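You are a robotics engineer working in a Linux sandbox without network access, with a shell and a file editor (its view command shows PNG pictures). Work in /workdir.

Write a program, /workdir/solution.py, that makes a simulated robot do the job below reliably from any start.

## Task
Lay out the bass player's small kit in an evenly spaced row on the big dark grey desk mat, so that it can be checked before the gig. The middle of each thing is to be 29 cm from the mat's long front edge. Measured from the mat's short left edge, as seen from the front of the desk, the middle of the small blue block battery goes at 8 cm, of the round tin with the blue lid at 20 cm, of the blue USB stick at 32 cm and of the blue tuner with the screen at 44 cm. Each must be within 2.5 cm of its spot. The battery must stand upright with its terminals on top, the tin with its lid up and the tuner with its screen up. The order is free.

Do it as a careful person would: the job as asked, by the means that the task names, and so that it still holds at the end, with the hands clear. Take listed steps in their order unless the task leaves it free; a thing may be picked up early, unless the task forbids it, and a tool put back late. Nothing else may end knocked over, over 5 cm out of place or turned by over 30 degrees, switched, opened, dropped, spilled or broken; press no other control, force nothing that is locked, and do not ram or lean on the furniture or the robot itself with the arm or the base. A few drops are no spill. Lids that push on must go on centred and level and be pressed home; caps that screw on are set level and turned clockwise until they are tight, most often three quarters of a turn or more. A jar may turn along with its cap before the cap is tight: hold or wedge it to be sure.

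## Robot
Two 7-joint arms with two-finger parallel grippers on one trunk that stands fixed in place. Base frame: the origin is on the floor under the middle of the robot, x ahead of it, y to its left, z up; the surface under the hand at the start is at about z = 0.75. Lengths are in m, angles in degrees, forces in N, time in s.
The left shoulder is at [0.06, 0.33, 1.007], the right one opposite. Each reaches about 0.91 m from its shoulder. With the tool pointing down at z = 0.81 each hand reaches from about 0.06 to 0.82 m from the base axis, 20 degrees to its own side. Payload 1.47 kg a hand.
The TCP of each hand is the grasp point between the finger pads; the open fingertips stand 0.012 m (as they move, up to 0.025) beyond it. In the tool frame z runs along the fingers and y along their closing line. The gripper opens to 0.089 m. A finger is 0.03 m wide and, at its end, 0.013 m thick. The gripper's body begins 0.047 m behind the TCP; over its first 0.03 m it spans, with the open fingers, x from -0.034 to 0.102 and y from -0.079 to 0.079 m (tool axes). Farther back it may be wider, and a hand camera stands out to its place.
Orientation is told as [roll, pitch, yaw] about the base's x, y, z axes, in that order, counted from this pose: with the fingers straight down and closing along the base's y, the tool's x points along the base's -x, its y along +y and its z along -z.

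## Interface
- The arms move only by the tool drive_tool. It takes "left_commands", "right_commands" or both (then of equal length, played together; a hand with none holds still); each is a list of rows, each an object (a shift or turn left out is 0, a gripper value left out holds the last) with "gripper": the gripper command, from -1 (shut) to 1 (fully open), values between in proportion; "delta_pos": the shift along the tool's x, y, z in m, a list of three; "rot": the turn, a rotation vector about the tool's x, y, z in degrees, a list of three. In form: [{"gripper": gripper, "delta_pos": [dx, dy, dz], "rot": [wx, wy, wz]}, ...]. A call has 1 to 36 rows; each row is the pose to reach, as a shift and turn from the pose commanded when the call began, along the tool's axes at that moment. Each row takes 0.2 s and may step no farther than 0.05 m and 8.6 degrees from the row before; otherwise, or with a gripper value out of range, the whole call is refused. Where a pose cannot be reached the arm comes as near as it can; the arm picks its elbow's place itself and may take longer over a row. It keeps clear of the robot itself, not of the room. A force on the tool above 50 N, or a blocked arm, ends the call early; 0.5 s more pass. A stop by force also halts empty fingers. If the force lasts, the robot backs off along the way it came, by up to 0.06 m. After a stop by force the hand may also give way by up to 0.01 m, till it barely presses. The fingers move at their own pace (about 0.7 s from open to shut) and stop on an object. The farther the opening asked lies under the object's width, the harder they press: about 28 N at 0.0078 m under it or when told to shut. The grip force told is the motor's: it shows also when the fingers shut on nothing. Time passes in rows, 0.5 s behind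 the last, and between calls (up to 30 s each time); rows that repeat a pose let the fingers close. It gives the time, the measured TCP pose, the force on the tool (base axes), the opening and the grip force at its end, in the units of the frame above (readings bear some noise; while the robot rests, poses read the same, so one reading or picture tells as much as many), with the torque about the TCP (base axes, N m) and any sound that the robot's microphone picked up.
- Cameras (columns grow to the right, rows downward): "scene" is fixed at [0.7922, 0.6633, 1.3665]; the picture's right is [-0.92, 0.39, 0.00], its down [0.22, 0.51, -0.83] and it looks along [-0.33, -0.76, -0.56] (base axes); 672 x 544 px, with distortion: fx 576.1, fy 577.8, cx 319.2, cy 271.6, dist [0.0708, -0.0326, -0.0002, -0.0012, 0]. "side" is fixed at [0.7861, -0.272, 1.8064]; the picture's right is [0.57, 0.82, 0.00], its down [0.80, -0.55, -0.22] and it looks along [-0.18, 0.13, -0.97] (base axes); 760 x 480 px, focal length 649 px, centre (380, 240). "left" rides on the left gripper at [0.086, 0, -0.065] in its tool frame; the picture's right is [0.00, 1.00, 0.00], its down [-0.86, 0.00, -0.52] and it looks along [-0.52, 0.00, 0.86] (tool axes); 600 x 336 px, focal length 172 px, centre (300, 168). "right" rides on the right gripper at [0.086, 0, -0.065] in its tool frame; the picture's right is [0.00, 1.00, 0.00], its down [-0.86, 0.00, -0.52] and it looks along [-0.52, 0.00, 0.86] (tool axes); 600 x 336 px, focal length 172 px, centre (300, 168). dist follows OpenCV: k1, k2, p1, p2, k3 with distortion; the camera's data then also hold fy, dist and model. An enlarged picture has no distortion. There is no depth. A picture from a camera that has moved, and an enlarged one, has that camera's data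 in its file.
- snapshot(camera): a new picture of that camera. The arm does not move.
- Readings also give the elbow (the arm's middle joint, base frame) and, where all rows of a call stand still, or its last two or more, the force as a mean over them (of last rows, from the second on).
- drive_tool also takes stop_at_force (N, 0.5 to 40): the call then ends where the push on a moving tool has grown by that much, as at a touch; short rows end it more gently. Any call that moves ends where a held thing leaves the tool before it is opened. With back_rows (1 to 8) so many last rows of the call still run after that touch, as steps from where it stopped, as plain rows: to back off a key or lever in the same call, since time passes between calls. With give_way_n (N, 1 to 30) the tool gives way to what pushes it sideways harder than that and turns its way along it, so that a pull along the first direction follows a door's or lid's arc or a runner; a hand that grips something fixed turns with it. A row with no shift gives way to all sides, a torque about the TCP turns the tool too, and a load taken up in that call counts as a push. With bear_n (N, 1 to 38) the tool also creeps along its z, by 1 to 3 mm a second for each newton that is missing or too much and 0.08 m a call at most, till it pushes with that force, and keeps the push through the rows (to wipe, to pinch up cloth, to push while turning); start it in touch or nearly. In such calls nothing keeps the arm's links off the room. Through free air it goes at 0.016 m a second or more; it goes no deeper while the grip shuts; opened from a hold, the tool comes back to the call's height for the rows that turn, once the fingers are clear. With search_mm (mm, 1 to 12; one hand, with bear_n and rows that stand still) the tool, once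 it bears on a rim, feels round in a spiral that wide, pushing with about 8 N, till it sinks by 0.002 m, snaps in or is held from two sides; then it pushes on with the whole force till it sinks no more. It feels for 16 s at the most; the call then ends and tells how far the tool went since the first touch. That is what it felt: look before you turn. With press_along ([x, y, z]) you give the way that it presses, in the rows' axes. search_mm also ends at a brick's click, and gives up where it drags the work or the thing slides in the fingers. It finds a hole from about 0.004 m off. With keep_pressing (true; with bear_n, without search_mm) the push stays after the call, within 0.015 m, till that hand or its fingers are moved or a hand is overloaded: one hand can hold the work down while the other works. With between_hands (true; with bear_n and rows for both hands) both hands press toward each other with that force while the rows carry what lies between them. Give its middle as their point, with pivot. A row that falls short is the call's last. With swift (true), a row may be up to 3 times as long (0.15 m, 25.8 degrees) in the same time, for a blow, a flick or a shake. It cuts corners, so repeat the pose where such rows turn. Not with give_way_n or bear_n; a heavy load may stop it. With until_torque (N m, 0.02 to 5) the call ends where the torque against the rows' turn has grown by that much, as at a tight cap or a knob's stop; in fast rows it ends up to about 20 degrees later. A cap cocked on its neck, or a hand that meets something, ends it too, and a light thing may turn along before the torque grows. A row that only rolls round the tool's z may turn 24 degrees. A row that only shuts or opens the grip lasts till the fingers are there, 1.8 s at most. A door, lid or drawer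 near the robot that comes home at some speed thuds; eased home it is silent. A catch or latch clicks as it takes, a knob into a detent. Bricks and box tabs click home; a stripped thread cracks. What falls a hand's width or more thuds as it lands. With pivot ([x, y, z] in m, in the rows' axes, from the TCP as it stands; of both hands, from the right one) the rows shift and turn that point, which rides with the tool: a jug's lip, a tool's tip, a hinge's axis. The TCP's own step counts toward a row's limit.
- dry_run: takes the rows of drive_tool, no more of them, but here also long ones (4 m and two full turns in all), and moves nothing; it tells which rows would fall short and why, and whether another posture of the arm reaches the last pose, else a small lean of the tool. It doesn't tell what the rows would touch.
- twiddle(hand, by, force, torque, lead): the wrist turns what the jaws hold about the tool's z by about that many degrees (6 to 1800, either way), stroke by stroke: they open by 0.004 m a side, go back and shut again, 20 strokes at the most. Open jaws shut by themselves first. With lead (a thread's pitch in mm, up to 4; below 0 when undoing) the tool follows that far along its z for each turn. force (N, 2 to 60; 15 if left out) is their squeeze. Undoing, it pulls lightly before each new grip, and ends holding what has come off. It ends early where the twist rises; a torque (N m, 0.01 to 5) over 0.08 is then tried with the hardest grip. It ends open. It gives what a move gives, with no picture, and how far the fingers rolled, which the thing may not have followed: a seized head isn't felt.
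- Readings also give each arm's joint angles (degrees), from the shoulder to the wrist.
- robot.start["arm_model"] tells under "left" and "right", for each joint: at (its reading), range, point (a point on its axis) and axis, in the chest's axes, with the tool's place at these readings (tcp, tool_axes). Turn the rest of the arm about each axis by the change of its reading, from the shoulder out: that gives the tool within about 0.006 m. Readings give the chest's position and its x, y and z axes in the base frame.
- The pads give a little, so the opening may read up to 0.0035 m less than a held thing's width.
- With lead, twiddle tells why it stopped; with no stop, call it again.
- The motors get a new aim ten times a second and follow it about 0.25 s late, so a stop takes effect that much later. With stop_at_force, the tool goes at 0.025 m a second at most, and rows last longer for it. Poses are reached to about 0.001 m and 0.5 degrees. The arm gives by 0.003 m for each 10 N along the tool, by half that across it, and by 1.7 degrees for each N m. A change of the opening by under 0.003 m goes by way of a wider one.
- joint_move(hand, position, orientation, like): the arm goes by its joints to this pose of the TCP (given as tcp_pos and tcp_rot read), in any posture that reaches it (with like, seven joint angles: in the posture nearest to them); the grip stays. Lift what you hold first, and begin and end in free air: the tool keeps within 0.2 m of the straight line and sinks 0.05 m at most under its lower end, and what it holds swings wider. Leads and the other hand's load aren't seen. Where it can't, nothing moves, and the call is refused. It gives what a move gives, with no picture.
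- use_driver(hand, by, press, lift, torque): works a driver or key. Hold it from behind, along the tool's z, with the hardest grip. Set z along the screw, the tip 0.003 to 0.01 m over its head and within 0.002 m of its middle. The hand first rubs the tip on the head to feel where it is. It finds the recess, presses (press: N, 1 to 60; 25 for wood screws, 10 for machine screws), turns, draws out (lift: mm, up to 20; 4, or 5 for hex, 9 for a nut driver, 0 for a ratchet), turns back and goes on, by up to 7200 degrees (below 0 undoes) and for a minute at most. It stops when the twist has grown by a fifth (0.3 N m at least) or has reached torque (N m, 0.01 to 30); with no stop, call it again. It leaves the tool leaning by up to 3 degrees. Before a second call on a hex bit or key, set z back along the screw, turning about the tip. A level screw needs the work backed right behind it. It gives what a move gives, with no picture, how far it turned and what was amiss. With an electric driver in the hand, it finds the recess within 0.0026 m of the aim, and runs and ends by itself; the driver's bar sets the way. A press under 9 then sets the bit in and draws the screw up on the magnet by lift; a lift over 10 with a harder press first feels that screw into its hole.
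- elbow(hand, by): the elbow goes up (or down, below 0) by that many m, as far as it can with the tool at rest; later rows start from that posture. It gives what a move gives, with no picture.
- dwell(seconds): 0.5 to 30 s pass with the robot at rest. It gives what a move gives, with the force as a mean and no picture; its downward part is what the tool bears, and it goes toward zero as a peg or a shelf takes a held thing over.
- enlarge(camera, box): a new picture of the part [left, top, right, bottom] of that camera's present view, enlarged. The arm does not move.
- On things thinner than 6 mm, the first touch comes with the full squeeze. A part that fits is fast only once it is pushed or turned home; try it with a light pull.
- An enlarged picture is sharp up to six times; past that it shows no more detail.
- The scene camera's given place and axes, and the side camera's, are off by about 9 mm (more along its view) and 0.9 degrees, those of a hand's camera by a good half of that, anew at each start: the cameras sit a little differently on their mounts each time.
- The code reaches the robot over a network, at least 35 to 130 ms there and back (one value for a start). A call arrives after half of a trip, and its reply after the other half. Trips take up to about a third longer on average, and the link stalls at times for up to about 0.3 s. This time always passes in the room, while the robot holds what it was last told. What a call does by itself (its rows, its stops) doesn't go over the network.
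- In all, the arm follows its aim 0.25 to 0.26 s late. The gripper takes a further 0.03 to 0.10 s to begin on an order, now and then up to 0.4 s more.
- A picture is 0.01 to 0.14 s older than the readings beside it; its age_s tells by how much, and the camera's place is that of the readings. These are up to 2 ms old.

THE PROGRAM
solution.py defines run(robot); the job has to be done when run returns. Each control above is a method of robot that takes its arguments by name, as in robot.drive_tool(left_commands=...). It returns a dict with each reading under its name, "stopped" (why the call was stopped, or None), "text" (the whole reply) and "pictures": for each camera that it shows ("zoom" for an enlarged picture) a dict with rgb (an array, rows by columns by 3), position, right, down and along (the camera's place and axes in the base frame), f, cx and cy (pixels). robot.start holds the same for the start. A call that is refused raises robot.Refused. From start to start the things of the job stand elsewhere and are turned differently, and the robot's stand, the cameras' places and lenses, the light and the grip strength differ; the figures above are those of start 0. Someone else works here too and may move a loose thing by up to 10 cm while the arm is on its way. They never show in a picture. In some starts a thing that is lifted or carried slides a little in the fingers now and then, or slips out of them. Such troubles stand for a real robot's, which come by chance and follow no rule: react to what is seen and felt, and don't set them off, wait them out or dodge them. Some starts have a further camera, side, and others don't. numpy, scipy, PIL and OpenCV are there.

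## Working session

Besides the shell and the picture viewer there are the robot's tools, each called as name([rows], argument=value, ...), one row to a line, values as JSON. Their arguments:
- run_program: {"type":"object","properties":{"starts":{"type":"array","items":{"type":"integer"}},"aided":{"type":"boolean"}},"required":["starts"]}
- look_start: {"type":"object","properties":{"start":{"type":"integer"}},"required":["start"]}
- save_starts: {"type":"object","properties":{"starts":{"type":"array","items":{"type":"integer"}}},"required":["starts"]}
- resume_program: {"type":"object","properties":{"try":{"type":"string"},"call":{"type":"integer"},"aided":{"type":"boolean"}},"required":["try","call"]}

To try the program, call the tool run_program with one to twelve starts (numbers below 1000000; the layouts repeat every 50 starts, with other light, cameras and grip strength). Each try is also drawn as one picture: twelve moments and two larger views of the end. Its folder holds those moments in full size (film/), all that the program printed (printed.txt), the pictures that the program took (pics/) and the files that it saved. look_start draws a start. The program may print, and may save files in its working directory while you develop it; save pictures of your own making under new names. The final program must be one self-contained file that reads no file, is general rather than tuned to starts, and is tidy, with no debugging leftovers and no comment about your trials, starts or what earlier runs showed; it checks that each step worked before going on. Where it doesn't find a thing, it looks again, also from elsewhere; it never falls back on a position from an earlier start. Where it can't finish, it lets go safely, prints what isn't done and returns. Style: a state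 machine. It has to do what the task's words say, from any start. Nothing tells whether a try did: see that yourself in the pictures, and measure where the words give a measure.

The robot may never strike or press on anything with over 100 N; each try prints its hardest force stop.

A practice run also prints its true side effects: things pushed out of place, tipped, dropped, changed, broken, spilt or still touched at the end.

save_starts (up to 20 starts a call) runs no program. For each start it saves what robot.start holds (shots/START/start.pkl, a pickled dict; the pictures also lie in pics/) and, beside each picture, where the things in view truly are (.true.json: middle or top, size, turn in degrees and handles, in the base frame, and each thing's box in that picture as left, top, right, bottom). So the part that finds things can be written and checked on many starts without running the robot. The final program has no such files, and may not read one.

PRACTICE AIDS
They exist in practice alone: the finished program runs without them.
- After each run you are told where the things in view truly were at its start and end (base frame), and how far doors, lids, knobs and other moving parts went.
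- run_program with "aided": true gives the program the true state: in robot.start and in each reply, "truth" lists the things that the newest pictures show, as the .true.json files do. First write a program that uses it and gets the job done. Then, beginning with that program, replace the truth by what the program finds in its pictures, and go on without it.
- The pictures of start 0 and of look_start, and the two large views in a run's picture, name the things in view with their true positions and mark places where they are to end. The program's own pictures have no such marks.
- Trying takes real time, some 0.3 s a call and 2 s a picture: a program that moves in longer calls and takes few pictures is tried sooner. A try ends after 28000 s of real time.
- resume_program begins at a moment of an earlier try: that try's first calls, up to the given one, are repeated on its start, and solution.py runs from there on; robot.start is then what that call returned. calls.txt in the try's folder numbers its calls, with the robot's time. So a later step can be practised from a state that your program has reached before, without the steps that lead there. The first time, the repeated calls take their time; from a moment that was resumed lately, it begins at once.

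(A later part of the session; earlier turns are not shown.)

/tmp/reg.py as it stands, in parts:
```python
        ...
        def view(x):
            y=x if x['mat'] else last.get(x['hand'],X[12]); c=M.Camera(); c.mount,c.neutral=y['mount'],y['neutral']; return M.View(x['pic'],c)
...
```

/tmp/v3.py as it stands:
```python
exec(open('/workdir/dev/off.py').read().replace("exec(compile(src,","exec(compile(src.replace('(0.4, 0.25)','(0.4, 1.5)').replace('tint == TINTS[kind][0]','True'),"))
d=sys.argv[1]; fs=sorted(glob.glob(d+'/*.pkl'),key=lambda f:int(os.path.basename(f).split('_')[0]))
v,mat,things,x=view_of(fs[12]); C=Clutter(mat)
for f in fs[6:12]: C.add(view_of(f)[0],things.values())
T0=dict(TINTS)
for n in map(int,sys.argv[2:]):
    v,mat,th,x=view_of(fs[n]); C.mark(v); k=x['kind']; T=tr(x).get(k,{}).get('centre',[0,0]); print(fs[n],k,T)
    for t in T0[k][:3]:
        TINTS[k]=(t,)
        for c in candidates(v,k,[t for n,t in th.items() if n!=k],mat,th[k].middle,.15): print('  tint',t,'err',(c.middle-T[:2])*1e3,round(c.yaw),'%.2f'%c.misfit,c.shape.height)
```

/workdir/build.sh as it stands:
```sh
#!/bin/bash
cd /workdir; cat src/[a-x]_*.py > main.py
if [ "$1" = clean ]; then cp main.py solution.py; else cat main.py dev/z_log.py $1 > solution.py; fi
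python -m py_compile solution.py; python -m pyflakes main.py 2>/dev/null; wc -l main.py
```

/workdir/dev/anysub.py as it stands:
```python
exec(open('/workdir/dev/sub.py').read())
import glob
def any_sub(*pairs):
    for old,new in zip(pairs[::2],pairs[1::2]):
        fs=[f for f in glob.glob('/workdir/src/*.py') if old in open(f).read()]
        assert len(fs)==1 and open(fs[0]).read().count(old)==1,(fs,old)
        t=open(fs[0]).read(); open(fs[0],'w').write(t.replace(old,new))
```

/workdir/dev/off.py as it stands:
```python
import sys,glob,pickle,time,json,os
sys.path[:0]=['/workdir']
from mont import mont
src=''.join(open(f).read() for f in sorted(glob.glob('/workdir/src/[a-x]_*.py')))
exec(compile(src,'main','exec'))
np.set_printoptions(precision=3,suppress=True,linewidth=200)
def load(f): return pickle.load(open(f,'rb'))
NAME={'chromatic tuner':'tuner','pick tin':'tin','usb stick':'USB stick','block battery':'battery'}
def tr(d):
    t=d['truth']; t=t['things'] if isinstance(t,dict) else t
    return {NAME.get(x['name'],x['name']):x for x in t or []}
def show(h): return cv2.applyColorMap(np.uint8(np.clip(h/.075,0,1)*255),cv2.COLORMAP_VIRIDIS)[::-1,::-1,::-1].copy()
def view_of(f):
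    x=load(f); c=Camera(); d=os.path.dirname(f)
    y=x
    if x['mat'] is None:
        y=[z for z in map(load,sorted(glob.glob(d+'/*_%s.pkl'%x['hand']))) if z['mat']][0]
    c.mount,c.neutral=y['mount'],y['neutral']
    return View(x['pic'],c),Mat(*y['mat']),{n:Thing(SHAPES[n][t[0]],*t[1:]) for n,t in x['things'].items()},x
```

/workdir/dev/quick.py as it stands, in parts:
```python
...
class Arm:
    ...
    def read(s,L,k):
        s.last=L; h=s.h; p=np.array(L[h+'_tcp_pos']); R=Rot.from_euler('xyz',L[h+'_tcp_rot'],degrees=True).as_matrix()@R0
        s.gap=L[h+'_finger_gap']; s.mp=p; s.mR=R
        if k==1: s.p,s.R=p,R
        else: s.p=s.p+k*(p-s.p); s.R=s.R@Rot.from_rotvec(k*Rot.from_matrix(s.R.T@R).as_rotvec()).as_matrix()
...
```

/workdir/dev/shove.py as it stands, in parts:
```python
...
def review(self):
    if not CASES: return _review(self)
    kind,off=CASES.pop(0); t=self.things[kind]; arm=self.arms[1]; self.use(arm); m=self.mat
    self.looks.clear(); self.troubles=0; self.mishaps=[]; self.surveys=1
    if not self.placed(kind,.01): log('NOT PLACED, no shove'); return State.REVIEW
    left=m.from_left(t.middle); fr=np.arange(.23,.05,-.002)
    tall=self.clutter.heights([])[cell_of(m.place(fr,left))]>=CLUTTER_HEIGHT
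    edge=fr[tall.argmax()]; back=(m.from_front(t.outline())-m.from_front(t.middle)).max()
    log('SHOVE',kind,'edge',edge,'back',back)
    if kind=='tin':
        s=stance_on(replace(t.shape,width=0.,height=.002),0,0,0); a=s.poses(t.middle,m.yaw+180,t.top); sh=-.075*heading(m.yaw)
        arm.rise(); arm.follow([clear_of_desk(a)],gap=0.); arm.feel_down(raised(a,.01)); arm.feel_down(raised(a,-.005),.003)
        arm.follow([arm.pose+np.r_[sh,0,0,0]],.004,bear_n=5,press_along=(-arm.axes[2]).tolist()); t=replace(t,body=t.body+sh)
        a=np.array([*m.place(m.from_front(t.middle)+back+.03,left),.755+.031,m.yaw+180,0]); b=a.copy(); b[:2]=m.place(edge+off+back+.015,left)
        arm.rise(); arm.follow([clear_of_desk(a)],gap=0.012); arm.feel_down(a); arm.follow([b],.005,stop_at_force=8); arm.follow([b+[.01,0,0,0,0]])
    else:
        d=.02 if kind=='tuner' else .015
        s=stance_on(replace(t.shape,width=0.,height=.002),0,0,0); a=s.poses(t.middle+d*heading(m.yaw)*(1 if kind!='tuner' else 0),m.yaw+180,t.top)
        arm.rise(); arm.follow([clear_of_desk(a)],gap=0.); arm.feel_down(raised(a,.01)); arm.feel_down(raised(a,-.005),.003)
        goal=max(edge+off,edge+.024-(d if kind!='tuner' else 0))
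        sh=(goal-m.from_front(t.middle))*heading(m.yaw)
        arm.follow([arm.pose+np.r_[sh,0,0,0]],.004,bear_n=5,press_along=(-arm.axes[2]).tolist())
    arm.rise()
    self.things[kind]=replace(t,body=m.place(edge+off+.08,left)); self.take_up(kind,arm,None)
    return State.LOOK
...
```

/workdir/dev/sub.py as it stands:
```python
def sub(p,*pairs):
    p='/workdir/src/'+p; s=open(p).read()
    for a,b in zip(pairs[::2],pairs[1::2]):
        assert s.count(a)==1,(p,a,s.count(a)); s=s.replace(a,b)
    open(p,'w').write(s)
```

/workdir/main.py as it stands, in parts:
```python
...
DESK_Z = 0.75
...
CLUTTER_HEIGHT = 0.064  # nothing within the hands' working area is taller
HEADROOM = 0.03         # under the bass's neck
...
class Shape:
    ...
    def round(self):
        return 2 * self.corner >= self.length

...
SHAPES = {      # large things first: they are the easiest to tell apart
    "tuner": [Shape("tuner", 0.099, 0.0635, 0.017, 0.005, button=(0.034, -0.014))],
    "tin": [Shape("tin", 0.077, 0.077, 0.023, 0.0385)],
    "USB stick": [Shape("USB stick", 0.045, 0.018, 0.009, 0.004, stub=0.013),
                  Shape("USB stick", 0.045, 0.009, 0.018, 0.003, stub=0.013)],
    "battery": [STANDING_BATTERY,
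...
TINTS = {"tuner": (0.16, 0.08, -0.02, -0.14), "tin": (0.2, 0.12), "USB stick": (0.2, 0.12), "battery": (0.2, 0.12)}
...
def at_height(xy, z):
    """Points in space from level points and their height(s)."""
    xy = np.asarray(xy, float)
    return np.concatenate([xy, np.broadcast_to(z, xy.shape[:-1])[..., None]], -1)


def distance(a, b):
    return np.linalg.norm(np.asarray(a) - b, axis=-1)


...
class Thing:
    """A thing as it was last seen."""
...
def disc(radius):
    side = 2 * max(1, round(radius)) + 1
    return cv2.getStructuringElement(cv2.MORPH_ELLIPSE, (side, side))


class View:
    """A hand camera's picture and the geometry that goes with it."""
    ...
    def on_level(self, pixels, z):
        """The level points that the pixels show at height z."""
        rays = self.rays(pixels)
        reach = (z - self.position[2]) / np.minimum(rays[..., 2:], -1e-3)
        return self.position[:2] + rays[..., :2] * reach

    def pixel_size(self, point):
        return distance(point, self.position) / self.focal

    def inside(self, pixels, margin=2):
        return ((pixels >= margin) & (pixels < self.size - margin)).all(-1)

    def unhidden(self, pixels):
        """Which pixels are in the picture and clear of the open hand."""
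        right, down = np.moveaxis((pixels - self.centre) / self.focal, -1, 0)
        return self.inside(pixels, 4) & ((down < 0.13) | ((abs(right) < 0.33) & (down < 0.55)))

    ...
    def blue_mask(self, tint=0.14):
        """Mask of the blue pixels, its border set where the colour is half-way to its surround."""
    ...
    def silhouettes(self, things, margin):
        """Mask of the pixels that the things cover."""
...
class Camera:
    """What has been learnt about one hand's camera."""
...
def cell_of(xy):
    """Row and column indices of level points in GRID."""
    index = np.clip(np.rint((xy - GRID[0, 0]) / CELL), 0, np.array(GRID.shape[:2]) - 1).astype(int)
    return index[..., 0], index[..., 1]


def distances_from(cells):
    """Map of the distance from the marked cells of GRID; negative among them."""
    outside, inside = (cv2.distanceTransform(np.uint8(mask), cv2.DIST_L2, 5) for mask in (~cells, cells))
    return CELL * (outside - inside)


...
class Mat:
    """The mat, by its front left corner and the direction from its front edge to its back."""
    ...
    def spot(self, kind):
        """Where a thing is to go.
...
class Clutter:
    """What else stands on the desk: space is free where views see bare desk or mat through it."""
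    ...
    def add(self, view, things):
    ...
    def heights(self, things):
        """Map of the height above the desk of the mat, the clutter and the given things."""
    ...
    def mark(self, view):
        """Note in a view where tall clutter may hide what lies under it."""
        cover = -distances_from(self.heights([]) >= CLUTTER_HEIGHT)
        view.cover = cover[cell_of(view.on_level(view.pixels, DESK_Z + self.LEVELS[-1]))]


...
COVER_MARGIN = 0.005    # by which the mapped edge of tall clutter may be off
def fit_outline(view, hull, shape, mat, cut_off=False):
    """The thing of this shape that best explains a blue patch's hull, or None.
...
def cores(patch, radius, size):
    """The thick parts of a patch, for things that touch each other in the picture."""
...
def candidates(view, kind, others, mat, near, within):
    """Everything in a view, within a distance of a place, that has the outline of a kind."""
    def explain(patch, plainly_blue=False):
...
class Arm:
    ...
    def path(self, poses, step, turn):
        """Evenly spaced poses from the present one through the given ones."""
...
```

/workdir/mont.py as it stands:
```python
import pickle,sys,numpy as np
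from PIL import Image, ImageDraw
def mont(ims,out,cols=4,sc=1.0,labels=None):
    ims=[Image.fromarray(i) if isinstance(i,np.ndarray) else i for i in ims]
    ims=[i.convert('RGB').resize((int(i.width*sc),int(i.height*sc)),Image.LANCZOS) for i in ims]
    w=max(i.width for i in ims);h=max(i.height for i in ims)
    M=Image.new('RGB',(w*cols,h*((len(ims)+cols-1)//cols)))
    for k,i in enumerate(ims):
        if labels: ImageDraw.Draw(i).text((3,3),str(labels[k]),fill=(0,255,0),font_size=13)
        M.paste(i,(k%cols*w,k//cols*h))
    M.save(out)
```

View /workdir/v/a.png

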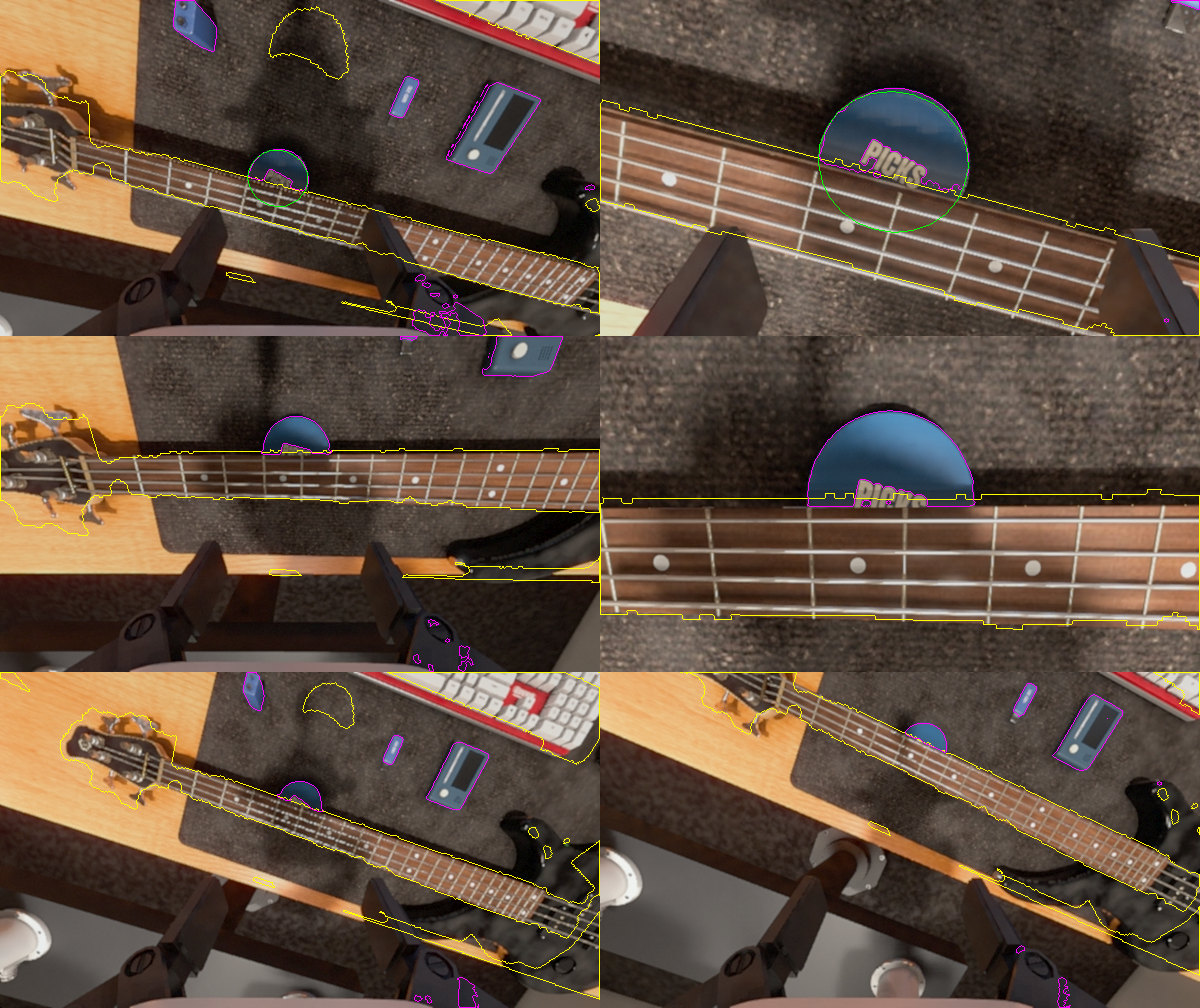

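```bash
cd /workdir; cat > /tmp/e5.py <<'EOF'
exec(open('/workdir/dev/anysub.py').read())
any_sub("extent = reach + 0.98 *","extent = reach + 0.995 *")
any_sub("(0.4, 0.25) if cut_off","(0.4, 0.3) if cut_off")
any_sub("""                found += (explain(patch, tint == TINTS[kind][0])
""","""                found += (explain(patch, plainly_blue=tint > np.median(TINTS[kind]))
""")
EOF
python /tmp/e5.py; sed -i "s/(0.4, 0.25)/(0.4, 0.3)/; s/tint == TINTS\[kind\]\[0\]/tint > np.median(TINTS[kind])/" /tmp/v3.py;  python /tmp/v3.py runs/022_start76 12 13 14 15 16 17 18 19 20 21 | grep -v "^runs" | cut -c1-60 | paste - - ; python /tmp/v3.py runs/021_start33 12 14 15 16 17 23 24 | grep -v "^runs" | paste - -
cat > /tmp/fp2.py <<'EOF'
exec(open('/workdir/dev/off.py').read())
d=sys.argv[1]; fs=sorted(glob.glob(d+'/*.pkl'),key=lambda f:int(os.path.basename(f).split('_')[0]))
v,mat,things,x=view_of(fs[12]); C=Clutter(mat)
for f in fs[:12]: C.add(view_of(f)[0],things.values())
_f=fit_under_cover
def fit_under_cover(*a):
    r=_f(*a)
    if r: r.cut=True
    return r
n=0
for f in fs[::int(sys.argv[2])]:
    v,mat,th,x=view_of(f); C.mark(v); T=tr(x)
    for k in SHAPES:
        for c in candidates(v,k,[t for q,t in (th or things).items() if q!=k],mat,v.position[:2],.3):
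            e=min([distance(c.middle,t['centre'][:2]) for q,t in T.items() if q in SHAPES]+[1])
            if getattr(c,'cut',0) and (k not in T or distance(c.middle,T[k]['centre'][:2])>.02): print(os.path.basename(f),k,c.middle,'%.2f'%c.misfit,'nearest true thing %.3f'%e)
    n+=1
print(n,'pictures')
EOF
time python /tmp/fp2.py runs/019_start33 2
```

```text
  tint 0.2 err [-1.202 -0.392] -9 0.12 0.023	  tint 0.12 err [-2.811 -0.839] -22 0.39 0.023
  tint 0.2 err [-0.817 -0.371] -10 0.12 0.023	  tint 0.12 err [-1.831 -0.468] -5 0.21 0.023
  tint 0.2 err [ 0.124 -0.513] 0 0.40 0.023	  tint 0.12 err [-0.278 -0.594] 0 0.62 0.023
  tint 0.2 err [ 0.736 -0.534] -57 0.18 0.023	  tint 0.12 err [ 0.548 -0.577] 51 0.28 0.023
  tint 0.12 err [-0.899 -0.913] -1 0.61 0.023	  tint 0.2 err [ 0.988 -0.384] 82 0.20 0.023
  tint 0.12 err [ 1.88  -0.865] 2 0.19 0.023	  tint 0.12 err [-0.806 -2.655] -15 0.58 0.023
  tint 0.12 err [-4.131 -1.717] -7 0.65 0.023	  tint 0.2 err [1.476 0.793] 3 0.13 0.023
  tint 0.12 err [2.112 0.902] 1 0.15 0.023	  tint 0.2 err [ 0.289 -0.388] -4 0.39 0.023
  tint 0.12 err [-0.285 -0.381] -26 0.64 0.023	
  tint 0.08 err [ 1.85  -0.204] -2 0.27 0.017	  tint 0.16 err [ 1.241 -0.964] 178 0.29 0.017
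  tint 0.08 err [ 0.895 -1.672] -179 0.08 0.017	  tint 0.16 err [-0.241 -0.246] 178 0.16 0.017
  tint 0.08 err [ 0.015 -0.792] 179 0.22 0.017	  tint 0.16 err [ 0.642 -1.058] 180 0.27 0.017
  tint 0.08 err [ 0.512 -0.454] 179 0.07 0.017	  tint 0.16 err [ 0.132 -0.925] 179 0.16 0.017
  tint 0.08 err [ 0.456 -0.857] 179 0.07 0.017	  tint 0.2 err [ 0.284 -1.174] 179 0.38 0.009
  tint 0.12 err [ 0.295 -1.44 ] 180 0.41 0.009	  tint 0.2 err [14.028 -1.613] -1 0.15 0.009
  tint 0.12 err [ 0.698 -1.16 ] 179 0.23 0.009	
92_look_right.pkl tuner [ 0.549 -0.699] 0.07 nearest true thing 0.136
98_search_right.pkl tuner [ 0.562 -0.653] 0.12 nearest true thing 0.125
100_look_right.pkl tuner [ 0.563 -0.728] 0.24 nearest true thing 0.130
102_search_right.pkl tuner [ 0.56  -0.656] 0.21 nearest true thing 0.126
92 pictures
real	1m48.152s
user	1m44.136s
sys	0m3.394s
```

```bash
cd /workdir; cat > /tmp/e6.py <<'EOF'
exec(open('/workdir/dev/anysub.py').read())
any_sub("plainly_blue=tint > np.median(TINTS[kind])","plainly_blue=tint == TINTS[kind][0]")
EOF
python /tmp/e6.py; sed -i "s/    kind,off=CASES.pop(0); t=self.things\[kind\];/    kind,off=CASES.pop(0)\n    if kind not in self.things: return State.REVIEW\n    t=self.things[kind];/" dev/shove.py; ./build.sh dev/shove.py; python /tmp/fp2.py runs/019_start33 2
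```

```text
1538 main.py
92 pictures
```

resume_program(try="017_start76", call=135, aided=true)

```text
start 76: the program ran to its end; ended at 1076 s after 440 calls; force stops 0; side effects: none; picture: runs/023_start76/film.png
truly, at the start (base frame, m): block battery middle [0.676, 0.236, 0.774], turned -146.0 degrees; desk mat top [0.66, -0.25, 0.755], turned -90.0 degrees; pick tin middle [0.65, 0.32, 0.76], turned -90.0 degrees; usb stick middle [0.68, 0.1, 0.754], turned -90.0 degrees; chromatic tuner middle [0.49, 0.303, 0.758], turned -90.0 degrees; e string middle [0.486, -0.392, 0.81], slid to -0.0 (shut 0.0, open 0.002); a string middle [0.501, -0.391, 0.81], slid to -0.0 (shut 0.0, open 0.002); d string middle [0.515, -0.39, 0.81], slid to 0.0 (shut 0.0, open 0.002); e tuning key middle [0.458, 0.099, 0.773], turned to -0.0 degrees (shut 0.0, open 540.0); g string middle [0.529, -0.389, 0.81], slid to 0.0 (shut 0.0, open 0.002); g tuning key middle [0.569, 0.107, 0.773], turned to 0.0 degrees (shut 0.0, open 540.0); a tuning key middle [0.469, 0.151, 0.773], turned to -0.0 degrees (shut 0.0, open 540.0); ribbed desk mat middle [0.622, -0.371, 0.752], turned -91.0 degrees; d tuning key middle [0.556, 0.162, 0.773], turned to 0.0 degrees (shut 0.0, open 540.0); control key middle [0.769, -0.135, 0.782], slid to -0.0 (shut 0.0, open 0.004); system key middle [0.769, -0.159, 0.782], slid to -0.0 (shut 0.0, open 0.004)
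truly, at the end (base frame, m): block battery middle [0.672, -0.049, 0.779], turned 179.0 degrees; desk mat top [0.66, -0.25, 0.755], turned -90.0 degrees; pick tin middle [0.508, -0.166, 0.765], turned -106.0 degrees; usb stick middle [0.67, -0.288, 0.759], turned 179.0 degrees; chromatic tuner middle [0.667, -0.41, 0.763], turned 179.0 degrees; bass guitar middle [0.509, -0.349, 0.783], turned -91.0 degrees; neck pickup knob middle [0.608, -0.722, 0.805], turned to 300.0 degrees (shut 0.0, open 300.0); guitar pick middle [0.417, -0.746, 0.798], turned -160.0 degrees; guitar pick middle [0.615, -0.762, 0.798], turned 90.0 degrees; pick middle [0.651, 0.686, 0.751], turned 112.0 degrees; a string middle [0.501, -0.391, 0.81], slid to -0.0 (shut 0.0, open 0.002); d string middle [0.515, -0.39, 0.81], slid to 0.0 (shut 0.0, open 0.002); e string middle [0.486, -0.392, 0.81], slid to -0.0 (shut 0.0, open 0.002); g string middle [0.529, -0.389, 0.81], slid to 0.0 (shut 0.0, open 0.002); primary mouse button middle [0.717, -0.711, 0.777], slid to -0.0 (shut 0.0, open 0.001); pick middle [0.685, 0.709, 0.751], turned 9.0 degrees
truly, parts that move: e string slides from 0 (shut) to 2 (open) mm: -0 at the start, -0 to -0 on the way, -0 at the end; a string slides from 0 (shut) to 2 (open) mm: -0 at the start, -0 to -0 on the way, -0 at the end; d string slides from 0 (shut) to 2 (open) mm: 0 at the start, 0 to 0 on the way, 0 at the end; e tuning key turns from 0 (shut) to 540 (open) degrees: -0 at the start, -0 to -0 on the way, -0 at the end; g string slides from 0 (shut) to 2 (open) mm: 0 at the start, 0 to 0 on the way, 0 at the end; g tuning key turns from 0 (shut) to 540 (open) degrees: 0 at the start, 0 to 0 on the way, 0 at the end; a tuning key turns from 0 (shut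) to 540 (open) degrees: -0 at the start, -0 to -0 on the way, -0 at the end; d tuning key turns from 0 (shut) to 540 (open) degrees: 0 at the start, 0 to 0 on the way, 0 at the end
The tuner is 43.8 cm from the mat's left edge and 28.6 cm from its front edge.
The USB stick is 31.7 cm from the mat's left edge and 28.6 cm from its front edge.
Not done: the tin was not found.
The battery is 7.8 cm from the mat's left edge and 28.3 cm from its front edge.
```

```bash
cd /workdir; python /tmp/sum.py runs/023_start76 | cut -c1-130 | head -50; grep -n "^SHOVE\|^SEARCH\|^LOOK\|pic\|^  plan" runs/023_start76/log.txt | cut -c1-110 | sed -n '13,75p' | sed 's/^[0-9]*://' | tr -s ' ' | tr '\n' ';'
```

```text
== runs/023_start76
  mat Mat(corner=array([0.38966622, 0.03385081]), yaw=np.float64(-1.1079451
      est tin [ 0.6158 -0.1708] 0 h 0.023 misfit 0.19 True err [80.8 -1.8] -76 tilt 0
    SEARCH tin right
      est tin [ 0.5364 -0.1678] -10 h 0.023 misfit 0.17 False err [1.4 1.2] -86 tilt 0
      est tin [ 0.5367 -0.1694] -55 h 0.023 misfit 0.15 False err [ 1.7 -0.4] 49 tilt 0
  tin r (0.569,-0.177) y180 l0 -> (0.619,-0.177) y180 l0 s4.6 SLIDE
  tin r (0.586,-0.168) y180 l0 -> (0.670,-0.169) y178 l0 s0.0 
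      est tin [ 0.5878 -0.167 ] 0 h 0.023 misfit 0.24 True err [79.8 -1. ] -74 tilt 0
    SEARCH tin right
  mat Mat(corner=array([0.38966622, 0.03385081]), yaw=np.float64(-1.1079451
  mat Mat(corner=array([0.38966622, 0.03385081]), yaw=np.float64(-1.1079451
  mat Mat(corner=array([0.38966622, 0.03385081]), yaw=np.float64(-1.1079451
      est tuner [ 0.6412 -0.4086] 178 h 0.017 misfit 0.21 True err [80.2 -1.6] -1 tilt 0
    SEARCH tuner right
  mat Mat(corner=array([0.38966622, 0.03385081]), yaw=np.float64(-1.1079451
  mat Mat(corner=array([0.38966622, 0.03385081]), yaw=np.float64(-1.1079451
  mat Mat(corner=array([0.38966622, 0.03385081]), yaw=np.float64(-1.1079451
    SEARCH tuner right
  tuner r (0.606,-0.381) y180 l0 -> (0.636,-0.364) y180 l0 s4.0 SLIDE
  tuner r (0.591,-0.391) y178 l0 -> (0.668,-0.409) y178 l0 s0.0 
  mat Mat(corner=array([0.38966622, 0.03385081]), yaw=np.float64(-1.1079451
  mat Mat(corner=array([0.38966622, 0.03385081]), yaw=np.float64(-1.1079451
  mat Mat(corner=array([0.38966622, 0.03385081]), yaw=np.float64(-1.1079451
  USB stick r (0.571,-0.287) y180 l0 -> (0.591,-0.287) y180 l0 s3.3 SLIDE
  USB stick r (0.584,-0.286) y178 l0 -> (0.669,-0.289) y178 l0 s0.0 
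    REVIEW USB stick right
  looks 14 reach 6 grasp 3 median err 0.7 min j6 23
SHOVE tin edge 0.14999999999999994 back 0.03824171949130534;LOOK tin right; pic 12; pic 13;SEARCH tin right; pic 14; pic 15; pic 16; pic 17; pic 18; plan tin right [ 0.569 -0.16 0.803 270. 0. ] [ 0.619 -0.16 0.803 270. 0. ] strain;LOOK tin right; pic 19; pic 20; plan tin right [ 0.569 -0.177 0.803 180. 0. ] [ 0.619 -0.177 0.803 180. 0. ] strain;LOOK tin right; pic 21; pic 22; plan tin right [ 0.586 -0.168 0.775 180.003 0. ] [ 0.67 -0.169 0.775 178.892 0. ] strain; pic 23;LOOK tin right; pic 24; pic 25;SHOVE tin edge 0.14799999999999994 back 0.03822510778475957;LOOK tin right; pic 26; pic 27;SEARCH tin right; pic 28; pic 29; pic 30; pic 31; pic 32; pic 33; pic 34; pic 35; pic 36; pic 37; pic 38; pic 39; pic 40; pic 41; pic 42; pic 43; pic 44; pic 45; pic 46; pic 47; pic 48; pic 49; pic 50; pic 51; pic 52; pic 53; pic 54; pic 55; pic 56; pic 57; pic 58; pic 59; pic 60; pic 61; pic 62;
```

```bash
cd /workdir; python /tmp/v2.py runs/023_start76 12 13 26 28 30 32 | grep -v ^runs; python /tmp/v3.py runs/023_start76 12 13 14 26 27 28 29 30 31 32 33 34 35 | cut -c1-60 | sed 's/runs.023_start76.//' | tr '\n' ';'
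```

```text
12_look_right.pkl tin [0.535, -0.169, 0.765;13_look_right.pkl tin [0.535, -0.169, 0.765;14_search_right.pkl tin [0.535, -0.169, 0.7;26_look_right.pkl tin [0.508, -0.166, 0.765;27_look_right.pkl tin [0.508, -0.166, 0.765;28_search_right.pkl tin [0.508, -0.166, 0.7;29_search_right.pkl tin [0.508, -0.166, 0.7;30_search_right.pkl tin [0.508, -0.166, 0.7;31_search_right.pkl tin [0.508, -0.166, 0.7;32_search_right.pkl tin [0.508, -0.166, 0.7;33_search_right.pkl tin [0.508, -0.166, 0.7;34_search_right.pkl tin [0.508, -0.166, 0.7;  tint 0.2 err [0.262 0.379] -21 0.30 0.023;  tint 0.12 err [-2.224  0.275] -5 0.38 0.023;35_search_right.pkl tin [0.508, -0.166, 0.7;
```

View /workdir/v/a.png

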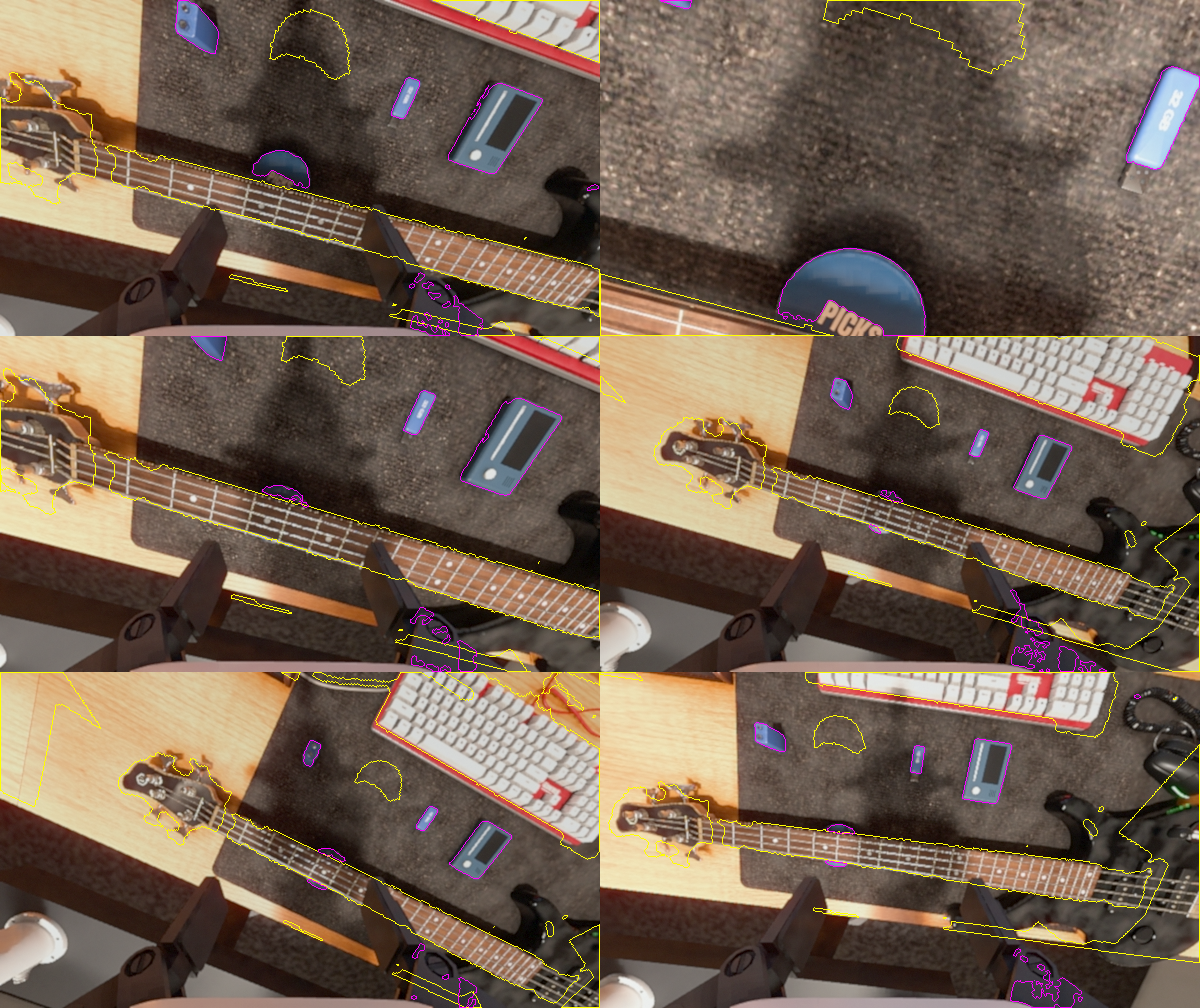

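```bash
cd /workdir; cat > /tmp/e7.py <<'EOF'
exec(open('/workdir/dev/anysub.py').read())
any_sub('''COVER_MARGIN = 0.005    # by which the mapped edge of tall clutter may be off
''','''COVER_MARGIN = 0.01     # next to tall clutter, shadow may hide a thing's colour
''')
any_sub('''

def fit_under_cover(view, hull, shape, mat):
    """The flat thing, reaching in under tall clutter, that explains a patch at its edge; or None."""
    cover = view.cover[hull[:, 1], hull[:, 0]]
    at_edge = cover.max() > -COVER_MARGIN and cover.min() < COVER_MARGIN
    if at_edge and shape.height < HEADROOM and view.unhidden(hull).all():
        return fit_outline(view, hull, shape, mat, cut_off=True)
    return None
''','')
any_sub('''    def explain(patch, plainly_blue=False):
        hull = cv2.convexHull(patch)[:, 0]
        if not view.inside(hull).all():
            return []
        covered = plainly_blue and fit_under_cover(view, hull, SHAPES[kind][0], mat)
        fits = [covered] if covered else [fit_outline(view, hull, shape, mat) for shape in SHAPES[kind]]
''','''    def explain(patch):
        hull = cv2.convexHull(patch)[:, 0]
        if not view.inside(hull).all():
            return []
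        fits = [fit_outline(view, hull, shape, mat) for shape in SHAPES[kind]]
''')
any_sub('''                found += (explain(patch, plainly_blue=tint == TINTS[kind][0])
                          or [fit for core in cores(patch, width / 3, mask.shape) for fit in explain(core)])
        if found:
            break
    return found
''','''                found += explain(patch) or [fit for core in cores(patch, width / 3, mask.shape)
                                            for fit in explain(core)]
        if found:
            break
    return found + covered_candidates(view, kind, others, mat, near, within)


def covered_candidates(view, kind, others, mat, near, within):
    """Flat things of which only plainly blue parts show, on one side of tall clutter or on both."""
    shape, hidden = SHAPES[kind][0], view.cover > -COVER_MARGIN
    if shape.height > HEADROOM or not hidden.any():
        return []
    close_by = distance(view.on_level(view.pixels, DESK_Z + shape.height), near) < within + shape.radius
    blue = view.blue_mask(TINTS[kind][0]) & ~view.silhouettes(others, 0.002) & close_by & (view.cover < 0.003)
    blue = cv2.morphologyEx(np.uint8(blue), cv2.MORPH_OPEN, disc(1))
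    pixel = view.pixel_size(at_height(view.position[:2], DESK_Z))
    bridges = hidden & (cv2.distanceTransform(1 - blue, cv2.DIST_L2, 5) * pixel < shape.radius)
    _, groups = cv2.connectedComponents(blue | bridges)
    found = []
    for group in np.unique(groups[bridges & (blue > 0)]):
        hull = cv2.convexHull(cv2.findNonZero(blue & (groups == group)))[:, 0]
        fit = fit_outline(view, hull, shape, mat, cut_off=True) if view.unhidden(hull).all() else None
        if fit and distance(fit.middle, near) < within:
            found.append(fit)
    return found
''')
any_sub('''    least, worst = (0.4, 0.3) if cut_off else (1.0, 1.0)
    if not (least * 0.7 * shape.width - 0.003 < spans.min() < 1.2 * shape.width + shape.height
            and least * 0.8 * shape.length < spans.max() < 2.2 * shape.radius + 1.5 * shape.height):
''','''    narrowest, shortest, worst = (0.35, 0.55, 0.3) if cut_off else (0.7, 0.8, 1.0)
    if not (narrowest * shape.width - 0.003 < spans.min() < 1.2 * shape.width + shape.height
            and shortest * shape.length < spans.max() < 2.2 * shape.radius + 1.5 * shape.height):
''')
EOF
python /tmp/e7.py; ./build.sh dev/shove.py
cat > /tmp/v4.py <<'EOF'
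exec(open('/workdir/dev/off.py').read().replace("exec(compile(src,","exec(compile(src.replace('(0.35, 0.55, 0.3)','(0.35, 0.55, 1.0)'),"))
def go(d,ns,T=None):
    fs=sorted(glob.glob(d+'/*.pkl'),key=lambda f:int(os.path.basename(f).split('_')[0]))
    v,mat,things,x=view_of(fs[12]); C=Clutter(mat)
    for f in fs[:12]:
        try: w=view_of(f)[0]
        except IndexError: continue
        C.add(w,[replace(t,body=mat.spot(k)) if k==x['kind'] and T is None else t for k,t in things.items()])
    out=[]
    for n in ns:
        v,mat,th,x=view_of(fs[n]); C.mark(v); k=x['kind']; t=T or tr(x).get(k,{}).get('centre')
        if not t or k not in th: continue
        t0=time.time(); cs=covered_candidates(v,k,[q for m,q in th.items() if m!=k],mat,th[k].middle,.15)
        out.append('%d %s %s %.1fs'%(n,k[:3],['%.0fmm %.2f'%(distance(c.middle,t[:2])*1e3,c.misfit) for c in cs],time.time()-t0))
    print(d,'; '.join(out))
go('runs/023_start76',[12,13,14,15,16,17,18,19,20,*range(26,36)])
go('runs/023_start76',range(70,130))
go('runs/022_start76',range(12,22))
go('runs/021_start33',[12,14,15,16,17,23,24])
go('runs/019_start33',range(12,18),[.571,-.032])
EOF
python /tmp/v4.py
```

```text
1548 main.py
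runs/023_start76 12 tin ['1mm 0.18'] 0.1s; 13 tin [] 0.1s; 14 tin ['1mm 0.06'] 0.1s; 15 tin ['1mm 0.20'] 0.1s; 16 tin ['1mm 0.18'] 0.1s; 17 tin [] 0.1s; 18 tin ['2mm 0.16'] 0.1s; 19 tin ['2mm 0.17'] 0.1s; 20 tin ['2mm 0.14'] 0.1s; 26 tin [] 0.1s; 27 tin [] 0.1s; 28 tin ['2mm 0.20'] 0.1s; 29 tin ['1mm 0.26'] 0.1s; 30 tin ['2mm 0.28'] 0.1s; 31 tin [] 0.1s; 32 tin [] 0.1s; 33 tin [] 0.1s; 34 tin ['2mm 0.18'] 0.1s; 35 tin [] 0.1s
runs/023_start76 72 tun [] 0.1s; 73 tun [] 0.1s; 74 tun [] 0.1s; 75 tun ['1mm 0.25'] 0.8s; 76 tun [] 0.1s; 77 tun [] 0.1s; 78 tun [] 0.1s; 79 tun [] 0.0s; 80 tun [] 0.1s; 81 tun [] 0.0s; 82 tun ['1mm 0.18'] 0.8s; 83 tun [] 0.1s; 84 tun ['2mm 0.30'] 0.6s; 85 tun [] 0.1s; 86 tun [] 0.1s; 87 tun [] 0.1s; 88 tun [] 0.1s; 89 tun [] 0.1s; 90 tun [] 0.1s; 91 tun [] 0.1s; 92 tun [] 0.1s; 93 tun [] 0.1s; 94 tun [] 0.1s; 95 tun [] 0.1s; 96 tun ['1mm 0.24'] 0.6s; 97 tun [] 0.1s; 98 tun [] 0.1s; 99 tun [] 0.1s; 100 tun [] 0.1s; 101 tun [] 0.1s; 102 tun [] 0.1s; 103 tun [] 0.1s; 104 tun [] 0.1s; 105 tun [] 0.1s; 106 tun [] 0.1s; 107 tun [] 0.1s; 108 tun ['2mm 0.29'] 0.6s; 109 tun [] 0.0s; 110 tun [] 0.0s; 111 tun [] 0.0s; 112 tun ['0mm 0.24'] 0.6s; 113 tun [] 0.0s; 114 tun ['1mm 0.15'] 0.6s; 115 tun ['2mm 0.22'] 0.6s; 116 tun ['1mm 0.18'] 0.5s; 117 tun ['1mm 0.15'] 0.6s; 118 tun ['2mm 0.86'] 0.5s; 119 tun [] 0.1s; 120 tun [] 0.1s; 121 tun [] 0.1s; 122 tun [] 0.1s; 123 USB [] 0.9s; 124 USB [] 0.1s; 125 USB [] 0.1s; 126 USB [] 0.1s; 127 USB ['1mm 0.15'] 0.6s; 128 USB [] 0.1s; 129 USB [] 0.1s
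runs/022_start76 12 tin ['1mm 0.12'] 0.1s; 13 tin ['1mm 0.11'] 0.1s; 14 tin ['1mm 0.37'] 0.1s; 15 tin ['1mm 0.17'] 0.1s; 16 tin ['1mm 0.51'] 0.1s; 17 tin ['1mm 0.20'] 0.1s; 18 tin ['2mm 0.19'] 0.1s; 19 tin ['2mm 0.32'] 0.1s; 20 tin ['2mm 0.16'] 0.1s; 21 tin ['1mm 0.29'] 0.1s
runs/021_start33 12 tun [] 0.0s; 14 tun ['2mm 0.17'] 0.6s; 15 tun ['0mm 0.15'] 0.5s; 16 tun ['1mm 0.21'] 0.5s; 17 tun ['1mm 0.16'] 0.6s; 23 USB [] 0.0s; 24 USB [] 0.0s
runs/019_start33 12 USB ['6mm 0.08'] 0.7s; 13 USB ['6mm 0.05'] 0.6s; 14 USB [] 0.0s; 15 USB [] 0.0s; 16 USB [] 0.0s; 17 USB [] 0.0s
```

```bash
cd /workdir; sed -i 's/for c in candidates(v,k/for c in candidates(v,k/' /tmp/v2.py; python /tmp/v2.py runs/023_start76 72 74 76 77 | grep -v "^  "; python /tmp/v2.py runs/023_start76 72 74 76 77 >/dev/null
```

```text
runs/023_start76/72_look_right.pkl tuner [0.561, -0.407, 0.763] [ 0.641 -0.409]
runs/023_start76/74_search_right.pkl tuner [0.561, -0.407, 0.763] [ 0.641 -0.409]
runs/023_start76/76_survey_left.pkl tuner [0.561, -0.407, 0.763] [ 0.561 -0.406]
runs/023_start76/77_survey_left.pkl tuner [0.561, -0.407, 0.763] [ 0.561 -0.406]
```

View /workdir/v/a.png

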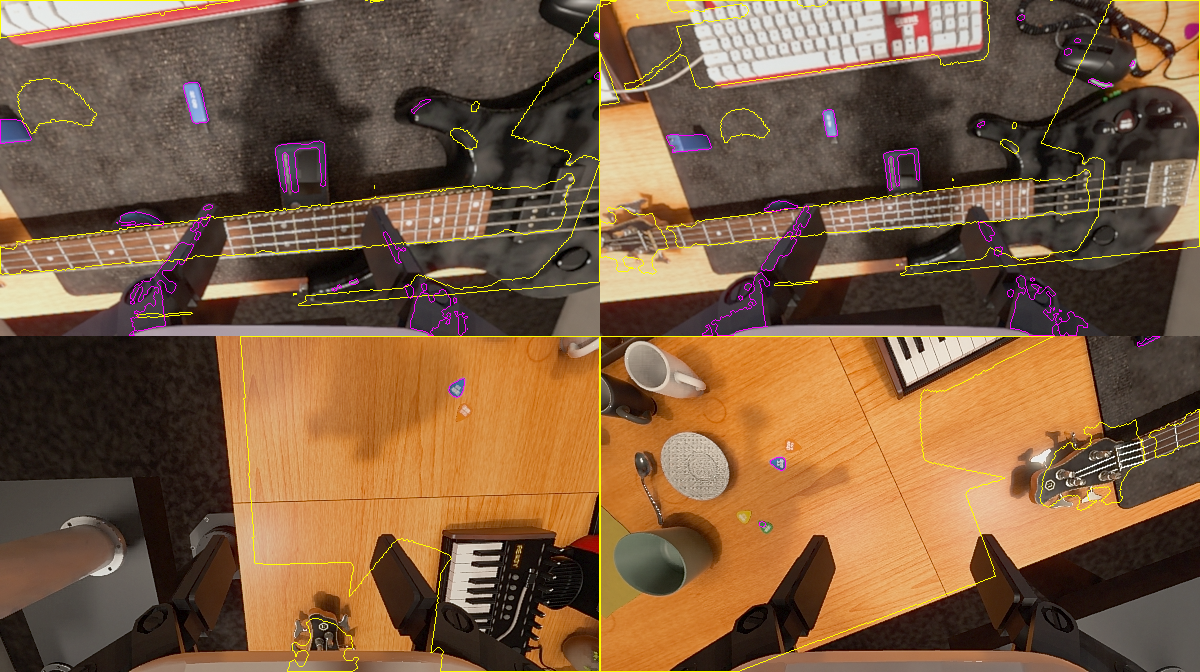

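```bash
cd /workdir; cat > /tmp/fp3.py <<'EOF'
exec(open('/workdir/dev/off.py').read())
from multiprocessing import Pool
cv2.setNumThreads(1)
def one(d):
    fs=sorted(glob.glob(d+'/*.pkl'),key=lambda f:int(os.path.basename(f).split('_')[0])); out=[]
    if len(fs)<14: return 0,out
    X=[load(f) for f in fs]
    if not X[12]['mat'] or not X[12]['truth']: return 0,out
    last={x['hand']:x for x in X if x['mat']}
    def view(x):
        y=x if x['mat'] else last.get(x['hand'],X[12]); c=Camera(); c.mount,c.neutral=y['mount'],y['neutral']; return View(x['pic'],c)
    th=lambda x:{n:Thing(SHAPES[n][t[0]],*t[1:]) for n,t in x['things'].items()}
    mat=Mat(*X[12]['mat']); C=Clutter(mat); n=0
    for x in X[:12]: C.add(view(x),th(X[12]).values())
    cover=-distances_from(C.heights([])>=CLUTTER_HEIGHT)
    for f,x in zip(fs,X):
        if 'reach' in f or 'review' in f or x['hand'] not in last: continue
        v=view(x); v.cover=cover[cell_of(v.on_level(v.pixels,.8))]; T=tr(x); things=th(x) or th(X[12]); n+=1
        for k in SHAPES:
            for c in covered_candidates(v,k,[t for q,t in things.items() if q!=k],mat,v.position[:2],.25):
                e=distance(c.middle,T[k]['centre'][:2]) if k in T else 1
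                near=min([(round(distance(c.middle,t['centre'][:2]),3),q) for q,t in T.items() if 'centre' in t]+[(1,'')])
                out.append((f,k,c.middle,round(c.misfit,2),e,near))
    return n,out
R=Pool(2).map(one,sys.argv[1:],1); A=sum((r[1] for r in R),[])
print(sum(r[0] for r in R),'pictures',len(A),'fits',sum(a[4]<.02 for a in A),'true, of which >8mm',sum(.008<a[4]<.02 for a in A))
for a in A:
    if a[4]>=.02: print(*a[:4],a[5])
EOF
time OMP_NUM_THREADS=1 python /tmp/fp3.py runs/01[2-579]_* 2>&1 | tail -40
```

```text
1612 pictures 17 fits 12 true, of which >8mm 6
runs/012_start8/01_survey_left.pkl USB stick [0.747 0.541] 0.12 (np.float64(0.274), 'bass c piano key')
runs/019_start33/50_look_right.pkl USB stick [ 0.814 -0.709] 0.06 (np.float64(0.027), 'secondary mouse button')
runs/019_start33/55_look_right.pkl tuner [ 0.812 -0.746] 0.16 (np.float64(0.004), 'coiled headphone cord')
runs/019_start33/56_look_right.pkl USB stick [ 0.796 -0.703] 0.12 (np.float64(0.019), 'scroll wheel')
runs/019_start33/58_look_right.pkl USB stick [ 0.795 -0.702] 0.04 (np.float64(0.019), 'scroll wheel')
real	4m42.680s
user	7m40.579s
sys	0m31.123s
```

resume_program(try="017_start76", call=135, aided=true)

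```text
start 76: the program ran to its end; ended at 611 s after 197 calls; force stops 0; side effects: none; picture: runs/024_start76/film.png
truly, at the start (base frame, m): block battery middle [0.676, 0.236, 0.774], turned -146.0 degrees; desk mat top [0.66, -0.25, 0.755], turned -90.0 degrees; pick tin middle [0.65, 0.32, 0.76], turned -90.0 degrees; usb stick middle [0.68, 0.1, 0.754], turned -90.0 degrees; chromatic tuner middle [0.49, 0.303, 0.758], turned -90.0 degrees; e string middle [0.486, -0.392, 0.81], slid to -0.0 (shut 0.0, open 0.002); a string middle [0.501, -0.391, 0.81], slid to -0.0 (shut 0.0, open 0.002); d string middle [0.515, -0.39, 0.81], slid to 0.0 (shut 0.0, open 0.002); e tuning key middle [0.458, 0.099, 0.773], turned to -0.0 degrees (shut 0.0, open 540.0); g string middle [0.529, -0.389, 0.81], slid to 0.0 (shut 0.0, open 0.002); g tuning key middle [0.569, 0.107, 0.773], turned to 0.0 degrees (shut 0.0, open 540.0); a tuning key middle [0.469, 0.151, 0.773], turned to -0.0 degrees (shut 0.0, open 540.0); ribbed desk mat middle [0.622, -0.371, 0.752], turned -91.0 degrees; d tuning key middle [0.556, 0.162, 0.773], turned to 0.0 degrees (shut 0.0, open 540.0); control key middle [0.769, -0.135, 0.782], slid to -0.0 (shut 0.0, open 0.004); system key middle [0.769, -0.159, 0.782], slid to -0.0 (shut 0.0, open 0.004)
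truly, at the end (base frame, m): block battery middle [0.672, -0.049, 0.779], turned 179.0 degrees; desk mat top [0.66, -0.25, 0.755], turned -90.0 degrees; pick tin middle [0.668, -0.169, 0.765], turned -107.0 degrees; usb stick middle [0.668, -0.289, 0.759], turned 179.0 degrees; chromatic tuner middle [0.665, -0.409, 0.763], turned 179.0 degrees; bass guitar middle [0.509, -0.349, 0.783], turned -91.0 degrees; neck pickup knob middle [0.608, -0.722, 0.805], turned to 300.0 degrees (shut 0.0, open 300.0); guitar pick middle [0.417, -0.746, 0.798], turned -160.0 degrees; guitar pick middle [0.615, -0.762, 0.798], turned 90.0 degrees; d string middle [0.515, -0.39, 0.81], slid to 0.0 (shut 0.0, open 0.002); a string middle [0.501, -0.391, 0.81], slid to -0.0 (shut 0.0, open 0.002); g string middle [0.529, -0.389, 0.81], slid to 0.0 (shut 0.0, open 0.002); e string middle [0.486, -0.392, 0.81], slid to -0.0 (shut 0.0, open 0.002); pick middle [0.651, 0.686, 0.751], turned 112.0 degrees; primary mouse button middle [0.717, -0.711, 0.777], slid to -0.0 (shut 0.0, open 0.001); pick middle [0.685, 0.709, 0.751], turned 9.0 degrees
truly, parts that move: e string slides from 0 (shut) to 2 (open) mm: -0 at the start, -0 to -0 on the way, -0 at the end; a string slides from 0 (shut) to 2 (open) mm: -0 at the start, -0 to -0 on the way, -0 at the end; d string slides from 0 (shut) to 2 (open) mm: 0 at the start, 0 to 0 on the way, 0 at the end; e tuning key turns from 0 (shut) to 540 (open) degrees: -0 at the start, -0 to -0 on the way, -0 at the end; g string slides from 0 (shut) to 2 (open) mm: 0 at the start, 0 to 0 on the way, 0 at the end; g tuning key turns from 0 (shut) to 540 (open) degrees: 0 at the start, 0 to 0 on the way, 0 at the end; a tuning key turns from 0 (shut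) to 540 (open) degrees: -0 at the start, -0 to -0 on the way, -0 at the end; d tuning key turns from 0 (shut) to 540 (open) degrees: 0 at the start, 0 to 0 on the way, 0 at the end
The tuner is 43.8 cm from the mat's left edge and 28.3 cm from its front edge.
The USB stick is 31.8 cm from the mat's left edge and 28.4 cm from its front edge.
The tin is 19.8 cm from the mat's left edge and 28.2 cm from its front edge.
The battery is 7.8 cm from the mat's left edge and 28.3 cm from its front edge.
```

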